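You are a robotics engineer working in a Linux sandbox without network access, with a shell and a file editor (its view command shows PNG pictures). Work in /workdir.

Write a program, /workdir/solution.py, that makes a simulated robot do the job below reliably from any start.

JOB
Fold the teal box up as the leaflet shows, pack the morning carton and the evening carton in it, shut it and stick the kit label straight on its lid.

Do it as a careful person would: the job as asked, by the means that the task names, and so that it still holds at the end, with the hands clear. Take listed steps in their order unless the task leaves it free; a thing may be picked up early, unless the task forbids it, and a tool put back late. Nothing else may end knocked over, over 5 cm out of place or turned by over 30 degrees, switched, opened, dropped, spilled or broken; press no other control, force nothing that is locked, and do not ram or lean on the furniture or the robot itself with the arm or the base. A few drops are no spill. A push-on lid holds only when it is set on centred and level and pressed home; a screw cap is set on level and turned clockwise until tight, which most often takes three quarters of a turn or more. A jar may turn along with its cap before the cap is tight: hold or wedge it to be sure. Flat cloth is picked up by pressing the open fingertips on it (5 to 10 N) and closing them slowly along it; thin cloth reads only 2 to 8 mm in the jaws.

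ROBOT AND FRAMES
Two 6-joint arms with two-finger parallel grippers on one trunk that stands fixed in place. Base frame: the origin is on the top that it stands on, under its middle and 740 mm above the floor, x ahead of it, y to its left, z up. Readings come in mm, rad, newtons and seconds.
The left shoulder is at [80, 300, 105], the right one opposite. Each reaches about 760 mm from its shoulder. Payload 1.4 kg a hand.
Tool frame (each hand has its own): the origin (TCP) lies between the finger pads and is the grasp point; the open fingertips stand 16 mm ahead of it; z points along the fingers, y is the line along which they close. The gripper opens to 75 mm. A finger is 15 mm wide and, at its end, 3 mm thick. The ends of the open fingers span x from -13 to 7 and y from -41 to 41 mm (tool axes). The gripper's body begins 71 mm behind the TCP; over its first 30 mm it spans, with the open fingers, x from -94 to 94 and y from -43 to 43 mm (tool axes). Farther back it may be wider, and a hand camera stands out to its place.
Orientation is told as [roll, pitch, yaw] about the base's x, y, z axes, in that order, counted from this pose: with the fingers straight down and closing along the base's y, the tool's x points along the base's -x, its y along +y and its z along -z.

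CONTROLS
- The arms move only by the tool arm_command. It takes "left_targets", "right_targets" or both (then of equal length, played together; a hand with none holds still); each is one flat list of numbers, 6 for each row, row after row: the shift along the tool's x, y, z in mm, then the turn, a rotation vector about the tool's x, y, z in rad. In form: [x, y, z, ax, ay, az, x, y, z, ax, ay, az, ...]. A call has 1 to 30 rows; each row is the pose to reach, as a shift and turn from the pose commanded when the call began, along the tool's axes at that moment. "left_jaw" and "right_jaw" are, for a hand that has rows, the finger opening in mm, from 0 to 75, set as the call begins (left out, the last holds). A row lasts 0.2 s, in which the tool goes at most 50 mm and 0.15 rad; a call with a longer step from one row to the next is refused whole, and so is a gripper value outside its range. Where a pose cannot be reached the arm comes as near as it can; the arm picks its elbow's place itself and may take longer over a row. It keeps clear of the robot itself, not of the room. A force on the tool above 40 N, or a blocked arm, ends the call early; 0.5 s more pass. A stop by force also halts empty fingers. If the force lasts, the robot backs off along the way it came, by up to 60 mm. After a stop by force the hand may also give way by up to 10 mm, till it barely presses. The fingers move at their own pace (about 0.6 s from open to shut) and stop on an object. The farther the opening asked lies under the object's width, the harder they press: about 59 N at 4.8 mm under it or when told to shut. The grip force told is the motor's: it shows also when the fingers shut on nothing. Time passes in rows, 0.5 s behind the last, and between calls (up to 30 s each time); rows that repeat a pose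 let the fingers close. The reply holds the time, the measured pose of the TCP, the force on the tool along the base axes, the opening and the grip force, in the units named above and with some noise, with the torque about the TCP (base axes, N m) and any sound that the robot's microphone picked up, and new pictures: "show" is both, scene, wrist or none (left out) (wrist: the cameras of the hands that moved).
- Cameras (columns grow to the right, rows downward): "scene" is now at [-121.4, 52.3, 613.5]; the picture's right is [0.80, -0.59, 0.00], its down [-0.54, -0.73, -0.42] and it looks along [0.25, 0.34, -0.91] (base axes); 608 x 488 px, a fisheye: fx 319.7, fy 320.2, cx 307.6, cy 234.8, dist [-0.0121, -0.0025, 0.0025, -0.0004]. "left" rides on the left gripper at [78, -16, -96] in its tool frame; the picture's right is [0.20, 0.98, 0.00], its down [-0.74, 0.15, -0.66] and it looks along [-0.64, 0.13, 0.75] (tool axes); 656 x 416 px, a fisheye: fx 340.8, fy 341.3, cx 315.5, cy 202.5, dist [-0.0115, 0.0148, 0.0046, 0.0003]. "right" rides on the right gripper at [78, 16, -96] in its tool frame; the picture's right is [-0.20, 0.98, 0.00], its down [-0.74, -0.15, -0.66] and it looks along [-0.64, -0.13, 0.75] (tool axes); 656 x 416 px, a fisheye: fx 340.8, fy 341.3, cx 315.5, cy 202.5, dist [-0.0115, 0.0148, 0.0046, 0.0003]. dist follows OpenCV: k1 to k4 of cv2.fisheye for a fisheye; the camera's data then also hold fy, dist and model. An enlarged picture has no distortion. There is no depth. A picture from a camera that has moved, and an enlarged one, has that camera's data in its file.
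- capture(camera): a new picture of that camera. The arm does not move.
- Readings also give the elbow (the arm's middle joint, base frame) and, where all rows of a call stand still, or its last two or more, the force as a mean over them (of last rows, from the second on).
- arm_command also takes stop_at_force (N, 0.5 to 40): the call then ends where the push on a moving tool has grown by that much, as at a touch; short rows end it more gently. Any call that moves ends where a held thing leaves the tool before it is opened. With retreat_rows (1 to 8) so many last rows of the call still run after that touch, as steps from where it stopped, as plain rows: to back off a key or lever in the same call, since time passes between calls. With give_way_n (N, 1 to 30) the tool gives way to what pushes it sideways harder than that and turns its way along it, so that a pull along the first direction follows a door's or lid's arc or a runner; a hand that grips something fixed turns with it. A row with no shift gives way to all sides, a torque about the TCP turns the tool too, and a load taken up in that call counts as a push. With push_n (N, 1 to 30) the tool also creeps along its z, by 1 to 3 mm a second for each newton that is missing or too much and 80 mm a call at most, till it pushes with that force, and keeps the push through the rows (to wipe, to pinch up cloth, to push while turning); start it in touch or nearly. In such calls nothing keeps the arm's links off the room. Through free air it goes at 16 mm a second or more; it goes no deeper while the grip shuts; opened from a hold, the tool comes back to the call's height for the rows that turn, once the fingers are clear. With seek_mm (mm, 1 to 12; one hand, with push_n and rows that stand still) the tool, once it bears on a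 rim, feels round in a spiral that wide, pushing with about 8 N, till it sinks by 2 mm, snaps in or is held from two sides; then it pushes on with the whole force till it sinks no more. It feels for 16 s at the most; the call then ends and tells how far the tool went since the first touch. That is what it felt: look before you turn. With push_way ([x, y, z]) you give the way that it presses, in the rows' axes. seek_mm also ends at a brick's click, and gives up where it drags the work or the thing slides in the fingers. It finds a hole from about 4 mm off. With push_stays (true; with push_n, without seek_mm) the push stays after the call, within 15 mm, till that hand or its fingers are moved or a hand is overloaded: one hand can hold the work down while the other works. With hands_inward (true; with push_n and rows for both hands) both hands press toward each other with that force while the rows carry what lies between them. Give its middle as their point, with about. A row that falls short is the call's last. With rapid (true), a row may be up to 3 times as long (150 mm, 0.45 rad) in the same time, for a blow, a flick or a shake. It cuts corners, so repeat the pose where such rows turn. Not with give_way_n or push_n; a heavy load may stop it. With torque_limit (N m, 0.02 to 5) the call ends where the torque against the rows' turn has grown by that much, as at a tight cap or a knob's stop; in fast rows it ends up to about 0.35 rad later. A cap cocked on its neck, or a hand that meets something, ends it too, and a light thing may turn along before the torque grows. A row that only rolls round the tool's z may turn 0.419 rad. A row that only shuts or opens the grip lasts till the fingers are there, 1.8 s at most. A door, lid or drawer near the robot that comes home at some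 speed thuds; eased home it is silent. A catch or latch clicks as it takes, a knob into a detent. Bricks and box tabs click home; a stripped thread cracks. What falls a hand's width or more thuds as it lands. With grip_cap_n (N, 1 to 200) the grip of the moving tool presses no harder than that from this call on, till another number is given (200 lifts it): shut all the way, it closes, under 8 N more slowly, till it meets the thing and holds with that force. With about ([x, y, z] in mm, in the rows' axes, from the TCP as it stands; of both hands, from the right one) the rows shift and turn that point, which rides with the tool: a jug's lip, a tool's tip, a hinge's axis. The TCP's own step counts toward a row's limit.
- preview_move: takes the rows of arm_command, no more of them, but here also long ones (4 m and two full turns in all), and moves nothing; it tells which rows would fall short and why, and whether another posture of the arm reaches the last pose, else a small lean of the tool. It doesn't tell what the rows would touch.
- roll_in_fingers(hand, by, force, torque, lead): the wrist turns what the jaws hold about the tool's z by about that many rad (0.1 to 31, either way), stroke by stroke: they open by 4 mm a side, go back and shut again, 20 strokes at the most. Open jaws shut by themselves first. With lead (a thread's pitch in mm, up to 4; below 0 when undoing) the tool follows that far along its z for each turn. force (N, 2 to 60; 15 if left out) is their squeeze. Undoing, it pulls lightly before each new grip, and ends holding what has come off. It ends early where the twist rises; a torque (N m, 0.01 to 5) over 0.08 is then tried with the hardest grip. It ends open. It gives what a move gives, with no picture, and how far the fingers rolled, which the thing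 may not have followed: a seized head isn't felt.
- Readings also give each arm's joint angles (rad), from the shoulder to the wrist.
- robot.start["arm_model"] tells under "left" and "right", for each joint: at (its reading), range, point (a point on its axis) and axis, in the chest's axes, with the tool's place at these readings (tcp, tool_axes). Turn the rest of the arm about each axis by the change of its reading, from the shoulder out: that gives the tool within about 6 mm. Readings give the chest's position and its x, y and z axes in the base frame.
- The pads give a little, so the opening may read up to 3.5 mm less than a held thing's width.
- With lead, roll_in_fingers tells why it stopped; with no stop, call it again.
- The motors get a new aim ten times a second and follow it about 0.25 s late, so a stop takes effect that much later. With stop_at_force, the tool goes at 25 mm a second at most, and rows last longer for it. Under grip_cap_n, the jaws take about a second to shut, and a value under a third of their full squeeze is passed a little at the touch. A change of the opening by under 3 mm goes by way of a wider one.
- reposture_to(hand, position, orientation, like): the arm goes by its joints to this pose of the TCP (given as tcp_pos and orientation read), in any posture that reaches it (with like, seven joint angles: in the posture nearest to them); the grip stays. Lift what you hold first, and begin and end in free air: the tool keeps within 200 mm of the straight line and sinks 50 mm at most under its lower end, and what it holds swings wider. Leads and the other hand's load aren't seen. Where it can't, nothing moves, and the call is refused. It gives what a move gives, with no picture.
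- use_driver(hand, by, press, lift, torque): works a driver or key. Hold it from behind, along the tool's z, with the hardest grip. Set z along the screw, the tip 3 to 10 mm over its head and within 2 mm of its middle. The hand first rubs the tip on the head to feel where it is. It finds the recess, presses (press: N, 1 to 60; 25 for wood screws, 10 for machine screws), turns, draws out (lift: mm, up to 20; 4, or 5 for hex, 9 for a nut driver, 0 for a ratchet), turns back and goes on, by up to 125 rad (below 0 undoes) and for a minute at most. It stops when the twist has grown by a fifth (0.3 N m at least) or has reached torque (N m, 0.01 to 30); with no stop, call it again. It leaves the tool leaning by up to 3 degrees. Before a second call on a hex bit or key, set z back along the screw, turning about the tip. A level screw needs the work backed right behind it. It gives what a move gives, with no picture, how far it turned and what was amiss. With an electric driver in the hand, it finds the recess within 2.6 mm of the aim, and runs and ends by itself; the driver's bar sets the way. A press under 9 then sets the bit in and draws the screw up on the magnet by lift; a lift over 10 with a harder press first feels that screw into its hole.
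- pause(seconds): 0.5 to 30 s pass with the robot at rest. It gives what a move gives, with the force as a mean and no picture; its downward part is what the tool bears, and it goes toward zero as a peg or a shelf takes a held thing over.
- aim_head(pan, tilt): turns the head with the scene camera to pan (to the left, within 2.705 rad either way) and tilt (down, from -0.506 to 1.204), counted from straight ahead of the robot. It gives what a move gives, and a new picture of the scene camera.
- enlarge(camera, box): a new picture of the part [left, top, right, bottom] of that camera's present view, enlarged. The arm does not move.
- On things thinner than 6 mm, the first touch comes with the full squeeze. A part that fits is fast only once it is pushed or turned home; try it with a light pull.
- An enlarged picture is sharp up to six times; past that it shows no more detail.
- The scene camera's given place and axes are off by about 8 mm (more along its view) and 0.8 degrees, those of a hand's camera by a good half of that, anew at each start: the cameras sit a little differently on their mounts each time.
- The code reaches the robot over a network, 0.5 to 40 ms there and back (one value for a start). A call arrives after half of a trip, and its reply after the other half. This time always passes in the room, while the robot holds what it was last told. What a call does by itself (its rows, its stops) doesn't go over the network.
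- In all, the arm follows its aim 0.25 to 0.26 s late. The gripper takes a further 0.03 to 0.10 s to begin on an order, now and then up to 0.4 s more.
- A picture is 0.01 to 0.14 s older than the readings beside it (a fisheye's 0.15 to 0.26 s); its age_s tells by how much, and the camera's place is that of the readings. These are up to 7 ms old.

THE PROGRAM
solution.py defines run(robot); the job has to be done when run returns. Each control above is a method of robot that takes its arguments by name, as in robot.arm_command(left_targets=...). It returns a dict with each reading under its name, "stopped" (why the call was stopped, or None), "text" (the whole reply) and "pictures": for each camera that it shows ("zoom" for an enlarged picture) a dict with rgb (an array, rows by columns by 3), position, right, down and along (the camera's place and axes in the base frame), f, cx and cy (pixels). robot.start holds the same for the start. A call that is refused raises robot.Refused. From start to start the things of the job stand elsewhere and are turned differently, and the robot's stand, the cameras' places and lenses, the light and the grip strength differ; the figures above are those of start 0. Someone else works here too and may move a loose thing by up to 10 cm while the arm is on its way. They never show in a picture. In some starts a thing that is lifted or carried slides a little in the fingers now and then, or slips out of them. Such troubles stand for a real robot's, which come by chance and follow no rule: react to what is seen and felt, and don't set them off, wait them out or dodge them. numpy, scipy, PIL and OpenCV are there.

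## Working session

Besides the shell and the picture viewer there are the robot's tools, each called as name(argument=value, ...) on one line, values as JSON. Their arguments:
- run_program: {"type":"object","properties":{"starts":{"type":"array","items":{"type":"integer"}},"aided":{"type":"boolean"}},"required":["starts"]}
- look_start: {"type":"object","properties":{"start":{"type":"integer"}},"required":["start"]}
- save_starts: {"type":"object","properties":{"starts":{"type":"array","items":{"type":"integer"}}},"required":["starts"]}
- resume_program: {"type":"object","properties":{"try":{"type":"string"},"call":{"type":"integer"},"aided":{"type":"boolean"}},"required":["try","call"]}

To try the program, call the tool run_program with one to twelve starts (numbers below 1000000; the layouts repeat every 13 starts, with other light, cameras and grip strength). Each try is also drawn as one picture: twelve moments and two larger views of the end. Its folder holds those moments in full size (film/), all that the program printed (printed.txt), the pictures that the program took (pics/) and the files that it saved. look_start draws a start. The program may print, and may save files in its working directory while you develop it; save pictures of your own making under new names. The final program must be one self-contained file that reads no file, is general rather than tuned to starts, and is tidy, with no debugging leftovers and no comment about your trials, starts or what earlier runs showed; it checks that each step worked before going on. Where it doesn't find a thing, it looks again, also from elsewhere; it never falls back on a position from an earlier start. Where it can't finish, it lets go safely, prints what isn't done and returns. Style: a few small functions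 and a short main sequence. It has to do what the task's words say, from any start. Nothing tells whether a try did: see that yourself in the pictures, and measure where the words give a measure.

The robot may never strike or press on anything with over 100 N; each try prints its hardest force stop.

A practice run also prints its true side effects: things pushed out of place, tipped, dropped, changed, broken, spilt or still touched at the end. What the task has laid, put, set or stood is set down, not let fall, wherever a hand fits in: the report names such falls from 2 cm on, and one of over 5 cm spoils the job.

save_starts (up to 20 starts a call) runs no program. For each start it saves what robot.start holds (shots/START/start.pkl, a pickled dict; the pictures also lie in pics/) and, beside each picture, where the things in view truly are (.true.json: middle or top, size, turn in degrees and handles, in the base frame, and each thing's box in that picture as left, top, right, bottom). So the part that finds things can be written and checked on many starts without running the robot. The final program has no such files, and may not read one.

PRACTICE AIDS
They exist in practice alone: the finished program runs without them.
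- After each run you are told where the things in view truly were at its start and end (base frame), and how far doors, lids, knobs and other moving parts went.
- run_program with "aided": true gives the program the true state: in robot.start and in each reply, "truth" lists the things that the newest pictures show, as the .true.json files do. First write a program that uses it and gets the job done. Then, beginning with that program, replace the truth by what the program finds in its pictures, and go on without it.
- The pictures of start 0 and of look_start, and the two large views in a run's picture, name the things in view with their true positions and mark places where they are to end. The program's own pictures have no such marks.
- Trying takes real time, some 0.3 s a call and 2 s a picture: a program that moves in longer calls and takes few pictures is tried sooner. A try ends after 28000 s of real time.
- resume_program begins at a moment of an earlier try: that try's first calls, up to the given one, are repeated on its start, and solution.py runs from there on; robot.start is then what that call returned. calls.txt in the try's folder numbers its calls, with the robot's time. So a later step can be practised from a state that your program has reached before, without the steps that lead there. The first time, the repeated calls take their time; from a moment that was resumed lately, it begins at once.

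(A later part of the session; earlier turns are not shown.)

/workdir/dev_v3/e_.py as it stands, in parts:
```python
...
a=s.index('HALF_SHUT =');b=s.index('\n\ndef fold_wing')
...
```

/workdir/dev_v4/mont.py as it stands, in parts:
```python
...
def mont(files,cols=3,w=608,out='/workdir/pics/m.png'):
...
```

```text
truly, at the start (base frame, mm): teal box middle [190.0, 196.0, 2.0], turned 79.0 degrees; morning carton middle [204.0, -224.0, 9.0], turned -160.0 degrees; teal box inside top [186.0, 197.0, 3.0], turned 79.0 degrees; evening carton middle [51.0, -125.0, 9.0], turned -166.0 degrees; kit label middle [224.0, 475.0, 75.0], turned 93.0 degrees; teal box right front ear middle [288.0, 287.0, 2.0], turned to -0.0 degrees (shut 90.0, open 0.0); teal box front wall middle [269.0, 181.0, 2.0], turned to -0.0 degrees (shut 90.0, open 0.0); teal box right wall top middle [218.0, 345.0, 2.0], turned to -0.0 degrees (shut 90.0, open 0.0); teal box right outer wall middle [212.0, 312.0, 2.0], turned to 0.0 degrees (shut 90.0, open 0.0); teal box right inner wall middle [224.0, 376.0, 2.0], turned to -0.0 degrees (shut 90.0, open 0.0); teal box left front ear middle [248.0, 76.0, 2.0], turned to -0.0 degrees (shut 90.0, open 0.0); teal box right back ear middle [132.0, 317.0, 2.0], turned to 0.0 degrees (shut 90.0, open 0.0); label feeder middle [184.0, 472.0, 38.0], turned 93.0 degrees; teal box back wall middle [110.0, 212.0, 2.0], turned to 0.0 degrees (shut 90.0, open 0.0); teal box left outer wall middle [168.0, 81.0, 2.0], turned to -0.0 degrees (shut 90.0, open 0.0); teal box left wall top middle [162.0, 48.0, 2.0], turned to -0.0 degrees (shut 90.0, open 0.0)
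truly, at the end (base frame, mm): kit label middle [224.0, 475.0, 75.0], turned 93.0 degrees; label feeder middle [184.0, 472.0, 38.0], turned 93.0 degrees; teal box left wall top middle [233.0, 141.0, 60.0], turned to 91.7 degrees (shut 90.0, open 0.0); teal box left inner wall middle [234.0, 137.0, 32.0], turned to 87.6 degrees (shut 90.0, open 0.0); teal box lid middle [259.0, 59.0, 58.0], turned to 91.2 degrees (shut 90.0, open 0.0); teal box right wall top middle [285.0, -22.0, 60.0], turned to 92.1 degrees (shut 90.0, open 0.0); teal box right inner wall middle [284.0, -18.0, 32.0], turned to 87.2 degrees (shut 90.0, open 0.0); teal box tuck flap middle [212.0, 44.0, 30.0], turned to 88.2 degrees (shut 90.0, open 0.0); teal box front wall middle [207.0, 43.0, 31.0], turned to 84.1 degrees (shut 90.0, open 0.0)
truly, parts that move: teal box right front ear turns from 90 (shut) to 0 (open) degrees: -0 at the start, -0 to 146.5 on the way, 89.4 at the end; teal box front wall turns from 90 (shut) to 0 (open) degrees: -0 at the start, -0.1 to 100.8 on the way, 84.1 at the end; teal box right wall top turns from 90 (shut) to 0 (open) degrees: -0 at the start, -0.1 to 98.9 on the way, 92.1 at the end; teal box right outer wall turns from 90 (shut) to 0 (open) degrees: 0 at the start, 0 to 90.4 on the way, 89.5 at the end; teal box right inner wall turns from 90 (shut) to 0 (open) degrees: -0 at the start, -0.1 to 97.3 on the way, 87.2 at the end; teal box left front ear turns from 90 (shut) to 0 (open) degrees: -0 at the start, -0 to 155.2 on the way, 89.4 at the end; teal box right back ear turns from 90 (shut) to 0 (open) degrees: 0 at the start, -1.3 to 149.9 on the way, 89.5 at the end; teal box back wall turns from 90 (shut) to 0 (open) degrees: 0 at the start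, -0.1 to 93.7 on the way, 91.3 at the end
At 1245 s: the hand's camera does not find the label
At 1300 s: the hand's camera does not find the label
At 1355 s: the hand's camera does not find the label
At 1409 s: the hand's camera does not find the label
At 1464 s: the hand's camera does not find the label
At 1518 s: the hand's camera does not find the label
Stopped: the hand's camera does not find the label. Not done: sticking the label on.
```

```bash
cd /workdir/runs; ls 087_start98 087_start98/pics | tail -25; for n in 102 95 97 92 93 99 100 103 91 94 96 98; do echo $n $(ls 087_start$n/pics | wc -l) $(stat -c %y 087_start$n/pics/$(ls 087_start$n/pics | head -1) | cut -c12-19) $(stat -c %y 087_start$n/film.png | cut -c12-19); done; tail -32 087_start98/calls.txt | cut -c1-150; cat /workdir/dev/mont.py; grep -n "def match" -A45 /workdir/dev/see.py | grep -v '# dev$'; grep -n "class View" -A60 /workdir/dev/see.py; grep -n PATTERNS -A4 /workdir/dev/see.py | head -20
```

```text
698_left.png
700_scene.json
700_scene.png
701_zoom.json
701_zoom.png
704_left.json
704_left.png
706_scene.json
706_scene.png
707_zoom.json
707_zoom.png
710_left.json
710_left.png
712_scene.json
712_scene.png
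713_zoom.json
713_zoom.png
716_left.json
716_left.png
718_scene.json
718_scene.png
719_zoom.json
719_zoom.png
722_left.json
722_left.png
102 348 00:00:00 00:00:00
95 266 00:00:00 00:00:00
97 232 00:00:00 00:00:00
92 232 00:00:00 00:00:00
93 242 00:00:00 00:00:00
99 326 00:00:00 00:00:00
100 228 00:00:00 00:00:00
103 228 00:00:00 00:00:00
91 202 00:00:00 00:00:00
94 232 00:00:00 00:00:00
96 220 00:00:00 00:00:00
98 380 00:00:00 00:00:00
637 1467.2 s arm_command
638 1467.2 s enlarge
639 1468.4 s aim_head
640 1468.9 s enlarge
641 1474.2 s arm_command
642 1475.2 s pause
643 1475.2 s capture
644 1478.4 s arm_command
645 1479.4 s aim_head
646 1479.9 s enlarge
647 1485.1 s arm_command
648 1486.1 s pause
649 1486.1 s capture
650 1489.4 s arm_command
651 1490.4 s aim_head
652 1490.9 s enlarge
653 1496.0 s arm_command
654 1497.0 s pause
655 1497.0 s capture
656 1500.2 s arm_command
657 1501.2 s aim_head
658 1501.7 s enlarge
659 1506.8 s arm_command
660 1507.8 s pause
661 1507.8 s capture
662 1511.0 s arm_command
663 1512.0 s aim_head
664 1512.5 s enlarge
665 1517.5 s arm_command
666 1518.5 s pause
667 1518.5 s capture
668 1521.8 s arm_command
import sys,glob,os
from PIL import Image,ImageDraw
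def mont(files,cols=3,w=608,out='/workdir/pics/m.png'):
    ims=[Image.open(f).convert('RGB') if isinstance(f,str) else Image.fromarray(f) for f in files]
    ims=[i.resize((w,int(i.height*w/i.width)),Image.LANCZOS) for i in ims]
    rows=[ims[i:i+cols] for i in range(0,len(ims),cols)]
    W=Image.new('RGB',(w*min(cols,len(ims)),sum(max(i.height for i in r) for r in rows)));y=0;k=0
    for r in rows:
        for j,i in enumerate(r):
            if isinstance(files[k],str): ImageDraw.Draw(i).text((3,3),os.path.basename(files[k]),fill=(255,255,0))
            W.paste(i,(j*w,y));k+=1
        y+=max(i.height for i in r)
    g=float(os.environ.get('G',1))
    if g!=1: W=W.point(lambda v:255*(v/255)**g)
    W.save(out)
if __name__=='__main__':
    run,cols,w=sys.argv[1:4]
    from ana import rundir; d=rundir(run)
    fs=[]
    for a in sys.argv[4:]:
        if '-' in a:
            lo,hi=a.split('-')
            for i in range(int(lo),int(hi)+1): fs+=sorted(glob.glob(f'{d}/pics/{i:03d}_*.png'))
        elif a.isdigit(): fs+=sorted(glob.glob(f'{d}/pics/{int(a):03d}_*.png'))
        else: fs+=sorted(glob.glob(f'{d}/{a}'))
    mont(fs,int(cols),int(w))
73:def match(view, name, guess, span, angles, cell):
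74-    """How well a thing's pattern fits, 1 at best, and where: in the plane of a guess and within a span of it."""
75-    used = sorted({colour for colour, _ in PATTERNS[name]})
76-    n, m = int((length(outline(name)).max() + 15) / cell), int(span / cell)
77-    steps = np.arange(-n - m, n + m + 1) * cell
78-    seen, found = view.plan(np.ascontiguousarray(view.colours[..., used]), guess, steps, steps), []
79-    for turned in turn("z", np.radians(angles)):
80-        filled = np.zeros((2 * n + 1, 2 * n + 1, len(used)), np.float32)
81-        for colour, corners in PATTERNS[name]:
82-            corners = 16 * (corners @ turned[:2, :2].T / cell + n)
83-            cv2.fillConvexPoly(filled, corners.astype(np.int32), [float(colour == c) for c in used], shift=4)
84-        filled = filled.squeeze()
85-        rim = cv2.GaussianBlur(filled, (0, 0), 0.7) - cv2.GaussianBlur(filled, (0, 0), 5)
86-        _, score, _, (i, j) = cv2.minMaxLoc(cv2.matchTemplate(seen, rim / (rim * filled).sum(), cv2.TM_CCORR))
87-        found.append((score, guess @ shift((i - m) * cell, (j - m) * cell) @ turned))
88-    return best(found)
89-
90-
91-def cover(view, camera, folds, shrink=1):
92-    """The pixels that the box covers for a camera given in its frame."""
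93-    covered = np.zeros(np.array(view.red.shape) // shrink, np.float32)
94-    for face in (0, CARD):
95-        uv = view.pixels(folded(folds, RIM_PANEL[RIM_CORNER], RIM_POINT[RIM_CORNER] + face * Z), camera)
96-        uv = (16 * np.clip(uv + 0.5, -9999, 9999) / shrink - 8).astype(np.int32)
97-        for corners in np.split(uv, np.flatnonzero(np.diff(RIM_PANEL[RIM_CORNER])) + 1):
98-            cv2.fillConvexPoly(covered, corners, 1, shift=4)
99-    return covered
100-
101-
102-def visible_edges(view, camera, folds):
103-    """The rim points on the box's outline and on its pale cut edges: panel, point, pixel, way outward, whether cut."""
104-    unfold = inverse(np.array(list(panel_frames(folds).values())))
105-    eyes, outward = carry(unfold, camera[:3, 3]), np.cross(RIM_WAY, Z)
106-    facing = (unit(eyes[RIM_PANEL] - RIM_POINT) * outward).sum(1)
107-    cut = (facing > 0.6) & (panel_at(RIM_POINT + 1.5 * outward) == 255)
108-    points = RIM_POINT + np.outer(np.where(cut, 0.5, eyes[RIM_PANEL, 2] > 0), CARD * Z)
109-    spots = folded(folds, RIM_PANEL, points)
110-    uv = view.pixels(spots, camera)
111-    out = unit((view.pixels(folded(folds, RIM_PANEL, points + RIM_WAY), camera) - uv + 1e-9) @ [[0, 1], [-1, 0]])
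112-    covered = cover(view, camera, folds)
113-    ahead, behind = (sum(sample(covered, uv + s * d * out) for d in (4, 7)) for s in (1, -1))
114-    flat = carry(unfold[:, None], spots) - eyes[:, None]
115-    share = (CARD / 2 - eyes[:, None, 2]) / (flat[..., 2] + 1e-9)
116-    hidden = (panel_at(eyes[:, None] + share[..., None] * flat) == np.arange(len(PANELS))[:, None]) & (share < 0.995)
117-    keep = (cut | (np.abs(ahead - behind) > 1.8)) & ~hidden.any(0) & ~RIM_CORNER
118-    keep &= ~view.screened(carry(view.pose @ inverse(camera), spots))
22:class View:
23-    """A picture with its lens and its camera's pose, and the balls that may stand in the way."""
24-
25-    def __init__(self, picture, error=SAME, screens=np.zeros((0, 4))):
26-        self.lens, self.rgb, self.screens = picture, picture["rgb"], screens
27-        axes = np.transpose([picture["right"], picture["down"], picture["along"]])
28-        self.pose = frame(Rotation.from_matrix(axes).as_matrix(), picture["position"]) @ error
29-        self.red, self.green, self.blue = cv2.split(cv2.GaussianBlur(self.rgb.astype(np.float32), (0, 0), 0.7))
30-        self.teal = np.minimum(self.green, self.blue + 10) - self.red
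31-
32-    @cached_property
33-    def colours(self):
34-        """How surely each pixel is teal, yellow, purple and white; the grey ones tell the camera's colour cast."""
35-        rgb = np.dstack([self.red, self.green, self.blue])
36-        cast = rgb[np.ptp(rgb, axis=2) < 0.22 * rgb.max(2)].sum(0, float) + 1
37-        r, g, b = cv2.split(rgb * np.float32(cast.mean() / cast))
38-        top, low = np.maximum(np.maximum(r, g), b) + 15, np.minimum(np.minimum(r, g), b)
39-        tints = [self.teal / top / 0.5, (np.minimum(r, g) - b) / np.minimum(top, 140) / 0.7, np.minimum(2.5 * (r - g), b - g) / top / 0.3]
40-        tints = np.clip(3 * np.dstack(tints) - 1, 0, 1)
41-        return np.dstack([tints, np.clip(3 * low / np.percentile(low, 99.7) - 1.2, 0, 1) * (1 - tints.max(2))]).astype(np.float32)
42-
43-    def pixels(self, points, pose=None):
44-        d = carry(inverse(self.pose if pose is None else pose), points)
45-        if self.lens.get("model") == "fisheye":
46-            aside = np.maximum(length(d[..., :2]), 1e-9)
47-            angle = np.arctan2(aside, d[..., 2])
48-            scale = angle * np.polyval([*self.lens["dist"][::-1], 1], angle**2) / aside
49-        else:
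50-            scale = 1 / np.maximum(d[..., 2], 1e-6)
51-        focus = [self.lens["f"], self.lens.get("fy", self.lens["f"])]
52-        return d[..., :2] * scale[..., None] * focus + [self.lens["cx"], self.lens["cy"]]
53-
54-    def plan(self, image, plane, xs, ys):
55-        """The image as it lies in the xy plane of a frame, rows along ys."""
56-        uv = self.pixels(carry(plane, np.stack(np.meshgrid(xs, ys, [0]), -1)[:, :, 0])).astype(np.float32)
57-        return cv2.remap(image, uv[..., 0], uv[..., 1], cv2.INTER_LINEAR)
58-
59-    def screened(self, points):
60-        rays, middles = points - self.pose[:3, 3], self.screens[:, :3] - self.pose[:3, 3]
61-        along = unit(rays) @ middles.T
62-        return ((length(middles) ** 2 - along**2 < self.screens[:, 3] ** 2) & (along < length(rays)[..., None] + 20)).any(-1)
63-
64-
65-def outline(name):
66-    return np.array([(x, y, 0.0) for _, corners in PATTERNS[name] for x, y in corners])
67-
68-
69-def sample(image, uv, outside=np.nan):
70-    return map_coordinates(image, [uv[..., 1], uv[..., 0]], order=1, cval=outside)
71-
72-
73-def match(view, name, guess, span, angles, cell):
74-    """How well a thing's pattern fits, 1 at best, and where: in the plane of a guess and within a span of it."""
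75-    used = sorted({colour for colour, _ in PATTERNS[name]})
76-    n, m = int((length(outline(name)).max() + 15) / cell), int(span / cell)
77-    steps = np.arange(-n - m, n + m + 1) * cell
78-    seen, found = view.plan(np.ascontiguousarray(view.colours[..., used]), guess, steps, steps), []
79-    for turned in turn("z", np.radians(angles)):
80-        filled = np.zeros((2 * n + 1, 2 * n + 1, len(used)), np.float32)
81-        for colour, corners in PATTERNS[name]:
82-            corners = 16 * (corners @ turned[:2, :2].T / cell + n)
13:PATTERNS = {
14-    "blank": [(TEAL, corners) for *_, corners in PANELS.values()],
15-    "morning": [(YELLOW, patch(-46, 46, -22.5, 22.5)), (WHITE, patch(-43, 43, -2, 19.5))],
16-    "evening": [(PURPLE, patch(-46, 46, -22.5, 22.5)), (WHITE, patch(-43, 43, -2, 19.5))],
17-    "label": [(WHITE, patch(-30, 30, -42.5, 42.5)), (YELLOW, patch(-30, 30, 29, 42.5))],
--
66:    return np.array([(x, y, 0.0) for _, corners in PATTERNS[name] for x, y in corners])
67-
68-
69-def sample(image, uv, outside=np.nan):
70-    return map_coordinates(image, [uv[..., 1], uv[..., 0]], order=1, cval=outside)
--
75:    used = sorted({colour for colour, _ in PATTERNS[name]})
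76-    n, m = int((length(outline(name)).max() + 15) / cell), int(span / cell)
77-    steps = np.arange(-n - m, n + m + 1) * cell
78-    seen, found = view.plan(np.ascontiguousarray(view.colours[..., used]), guess, steps, steps), []
79-    for turned in turn("z", np.radians(angles)):
--
81:        for colour, corners in PATTERNS[name]:
82-            corners = 16 * (corners @ turned[:2, :2].T / cell + n)
```

View /workdir/runs/087_start99/film.png

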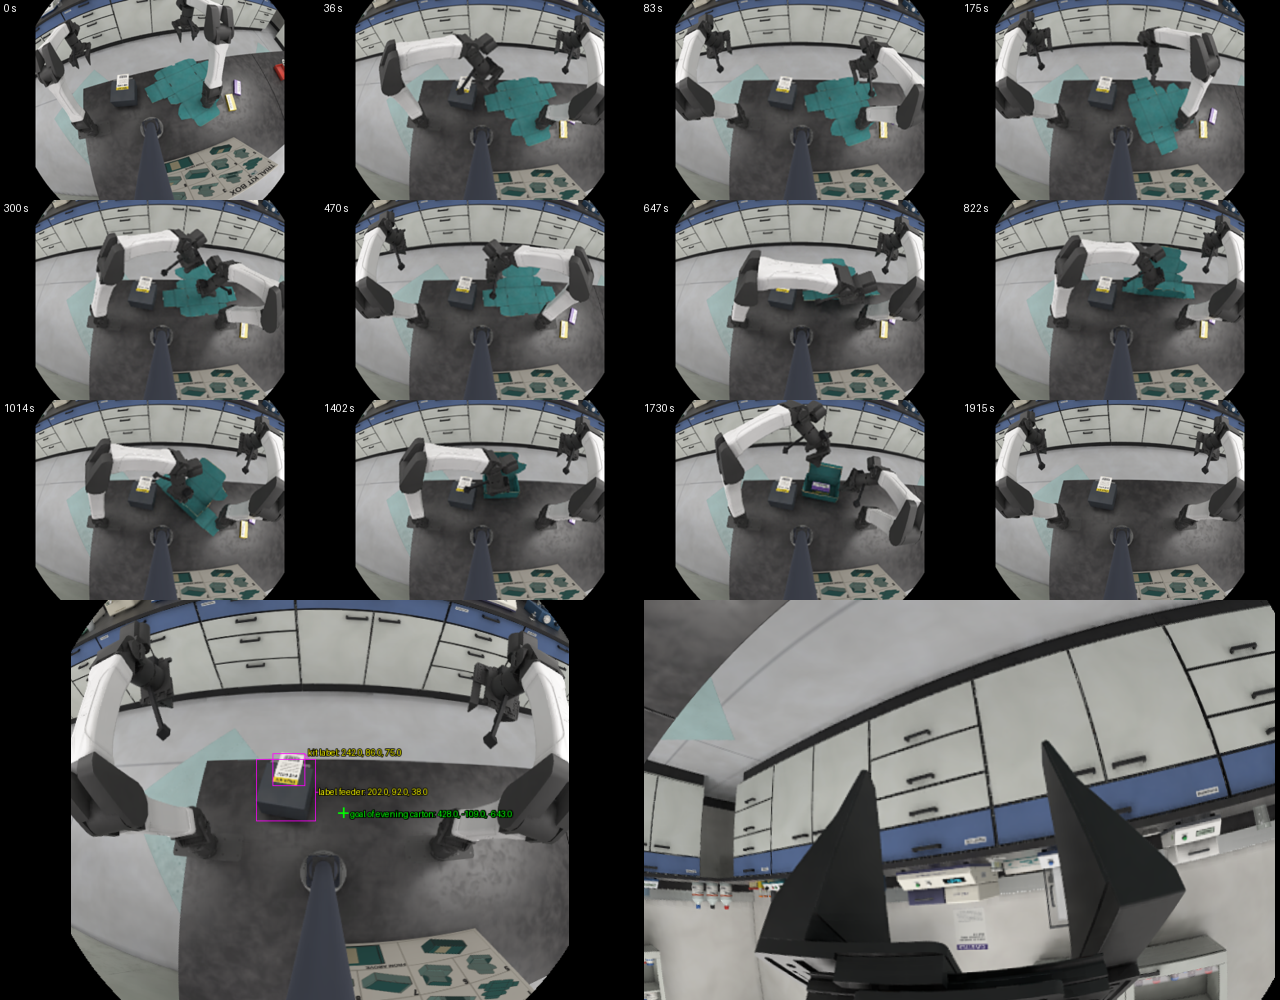

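```bash
cd /workdir/dev; python3 - <<'EOF'
import glob
from mont import mont
P=lambda n:sorted(glob.glob(f'/workdir/runs/087_start{n}/pics/*.png'))
mont(P(99)[-36:-4],8,240,'/workdir/pics/a.png')
mont(P(102)[-40:],8,240,'/workdir/pics/b.png')
mont(P(98)[-3:]+[P(98)[-4]],2,600,'/workdir/pics/c.png')
EOF
cd ../runs; for n in 99 102; do echo; tail -215 087_start$n/calls.txt | awk '{printf "%s:%s%s ",$1,int($2),substr($4,1,1)}'; done; ls 087_start102/film; cat 087_start98/pics/722_left.json
```

```text
570:1445a 571:1450a 572:1450e 573:1457e 574:1461a 575:1463a 576:1466a 577:1468a 578:1468e 579:1471a 580:1471e 581:1473a 582:1475a 583:1481a 584:1481e 585:1484a 586:1486a 587:1489a 588:1490a 589:1490e 590:1493a 591:1495a 592:1497a 593:1499a 594:1502a 595:1507p 596:1512a 597:1515a 598:1515e 599:1523a 600:1526a 601:1529a 602:1529e 603:1534a 604:1536a 605:1539a 606:1541a 607:1541e 608:1544a 609:1544e 610:1546a 611:1548a 612:1553a 613:1553e 614:1559a 615:1561a 616:1564a 617:1565a 618:1565e 619:1569a 620:1570a 621:1571a 622:1574a 623:1577a 624:1582p 625:1587a 626:1590a 627:1590e 628:1602a 629:1605a 630:1609a 631:1610e 632:1614a 633:1616a 634:1619a 635:1621a 636:1621e 637:1624a 638:1624e 639:1626a 640:1629a 641:1633a 642:1633e 643:1637a 644:1639a 645:1641a 646:1643a 647:1643e 648:1648a 649:1649a 650:1653a 651:1660a 652:1661a 653:1668p 654:1671a 655:1673a 656:1678a 657:1678e 658:1711a 659:1711e 660:1713a 661:1716a 662:1719a 663:1719e 664:1722a 665:1724a 666:1726a 667:1730a 668:1732a 669:1734a 670:1734a 671:1736a 672:1737a 673:1738a 674:1740a 675:1741a 676:1741e 677:1742a 678:1743a 679:1744a 680:1744a 681:1746a 682:1746a 683:1747a 684:1748a 685:1749a 686:1750a 687:1751a 688:1752a 689:1753a 690:1754a 691:1755a 692:1755e 693:1759a 694:1764a 695:1766a 696:1768a 697:1768e 698:1774a 699:1775p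 700:1775c 701:1780a 702:1781e 703:1784a 704:1787a 705:1788a 706:1792a 707:1794a 708:1795a 709:1795a 710:1796a 711:1797a 712:1798a 713:1798e 714:1800a 715:1801a 716:1802a 717:1803a 718:1804a 719:1805a 720:1806a 721:1808a 722:1808a 723:1808e 724:1812a 725:1816a 726:1818a 727:1821a 728:1821e 729:1825a 730:1826p 731:1826c 732:1830a 733:1831e 734:1834a 735:1837a 736:1838a 737:1843a 738:1845a 739:1846a 740:1846a 741:1847a 742:1848a 743:1849a 744:1849e 745:1850a 746:1851a 747:1852a 748:1854a 749:1854a 750:1855a 751:1856a 752:1857a 753:1858a 754:1859a 755:1860a 756:1861a 757:1862a 758:1862e 759:1866a 760:1871a 761:1874a 762:1876a 763:1876e 764:1880a 765:1881p 766:1881c 767:1884a 768:1885e 769:1889a 770:1891a 771:1893a 772:1896a 773:1898a 774:1899a 775:1901a 776:1904a 777:1906a 778:1909a 779:1909e 780:1911a 781:1912e 782:1912e 783:1913a 784:1914e 
659:1638a 660:1639a 661:1643a 662:1649a 663:1650a 664:1658p 665:1660a 666:1662a 667:1667a 668:1667e 669:1702a 670:1702e 671:1703a 672:1706a 673:1708a 674:1708e 675:1712a 676:1715a 677:1716a 678:1719a 679:1721a 680:1723a 681:1724a 682:1725a 683:1727a 684:1728a 685:1729a 686:1729e 687:1730a 688:1731a 689:1732a 690:1733a 691:1734a 692:1734a 693:1735a 694:1736a 695:1737a 696:1738a 697:1738a 698:1738e 699:1740a 700:1741a 701:1742a 702:1743a 703:1744a 704:1745a 705:1746a 706:1747a 707:1755p 708:1757a 709:1761a 710:1763a 711:1766a 712:1766e 713:1770a 714:1771p 715:1771c 716:1774a 717:1774e 718:1778a 719:1779p 720:1779c 721:1782a 722:1783e 723:1787a 724:1790a 725:1791a 726:1794a 727:1796a 728:1797a 729:1798a 730:1799a 731:1800a 732:1802a 733:1802e 734:1803a 735:1804a 736:1805a 737:1806a 738:1807a 739:1808a 740:1809a 741:1810a 742:1810a 743:1811a 744:1813a 745:1813a 746:1814a 747:1815a 748:1815e 749:1818a 750:1821a 751:1823a 752:1827a 753:1827e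 754:1830a 755:1831p 756:1831c 757:1835a 758:1836e 759:1839a 760:1842a 761:1843a 762:1849a 763:1850a 764:1852a 765:1852a 766:1854a 767:1855a 768:1856a 769:1856e 770:1857a 771:1858a 772:1859a 773:1860a 774:1861a 775:1862a 776:1862a 777:1863a 778:1864a 779:1865a 780:1866a 781:1867a 782:1867e 783:1870a 784:1876a 785:1878a 786:1881a 787:1881e 788:1885a 789:1886p 790:1886c 791:1889a 792:1890e 793:1894a 794:1896a 795:1898a 796:1901a 797:1903a 798:1904a 799:1905a 800:1906a 801:1907a 802:1908a 803:1908e 804:1910a 805:1910a 806:1911a 807:1913a 808:1913a 809:1915a 810:1915a 811:1916a 812:1917a 813:1918a 814:1920a 815:1920a 816:1921a 817:1921e 818:1924a 819:1927a 820:1930a 821:1933a 822:1933e 823:1936a 824:1937p 825:1937c 826:1941a 827:1942e 828:1945a 829:1948a 830:1949a 831:1955a 832:1957a 833:1958a 834:1960a 835:1965a 836:1968a 837:1971a 838:1971e 839:1974a 840:1975p 841:1976c 842:1979a 843:1980e 844:1983a 845:1986a 846:1987a 847:1991a 848:1993a 849:1994a 850:1994a 851:1995a 852:1996a 853:1997a 854:1997e 855:1999a 856:1999a 857:2000a 858:2002a 859:2002a 860:2003a 861:2004a 862:2005a 863:2006a 864:2007a 865:2008a 866:2008a 867:2010a 868:2010a 869:2010e 870:2014a 871:2017a 872:2019a 873:2022a 00_0s.png
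01_42s.png
02_91s.png
03_161s.png
04_256s.png
05_408s.png
06_711s.png
07_885s.png
08_1096s.png
09_1351s.png
10_1663s.png
11_2023s.png
{"position": [185.0, 303.1, 183.8], "right": [-0.4, 0.4154, 0.8169], "down": [0.7521, -0.3606, 0.5517], "along": [0.5238, 0.8351, -0.1681], "f": 340.8, "cx": 315.5, "cy": 202.5, "fy": 341.3, "dist": [-0.0115, 0.0148, 0.0046, 0.0003], "model": "fisheye", "age_s": 0.231}
```

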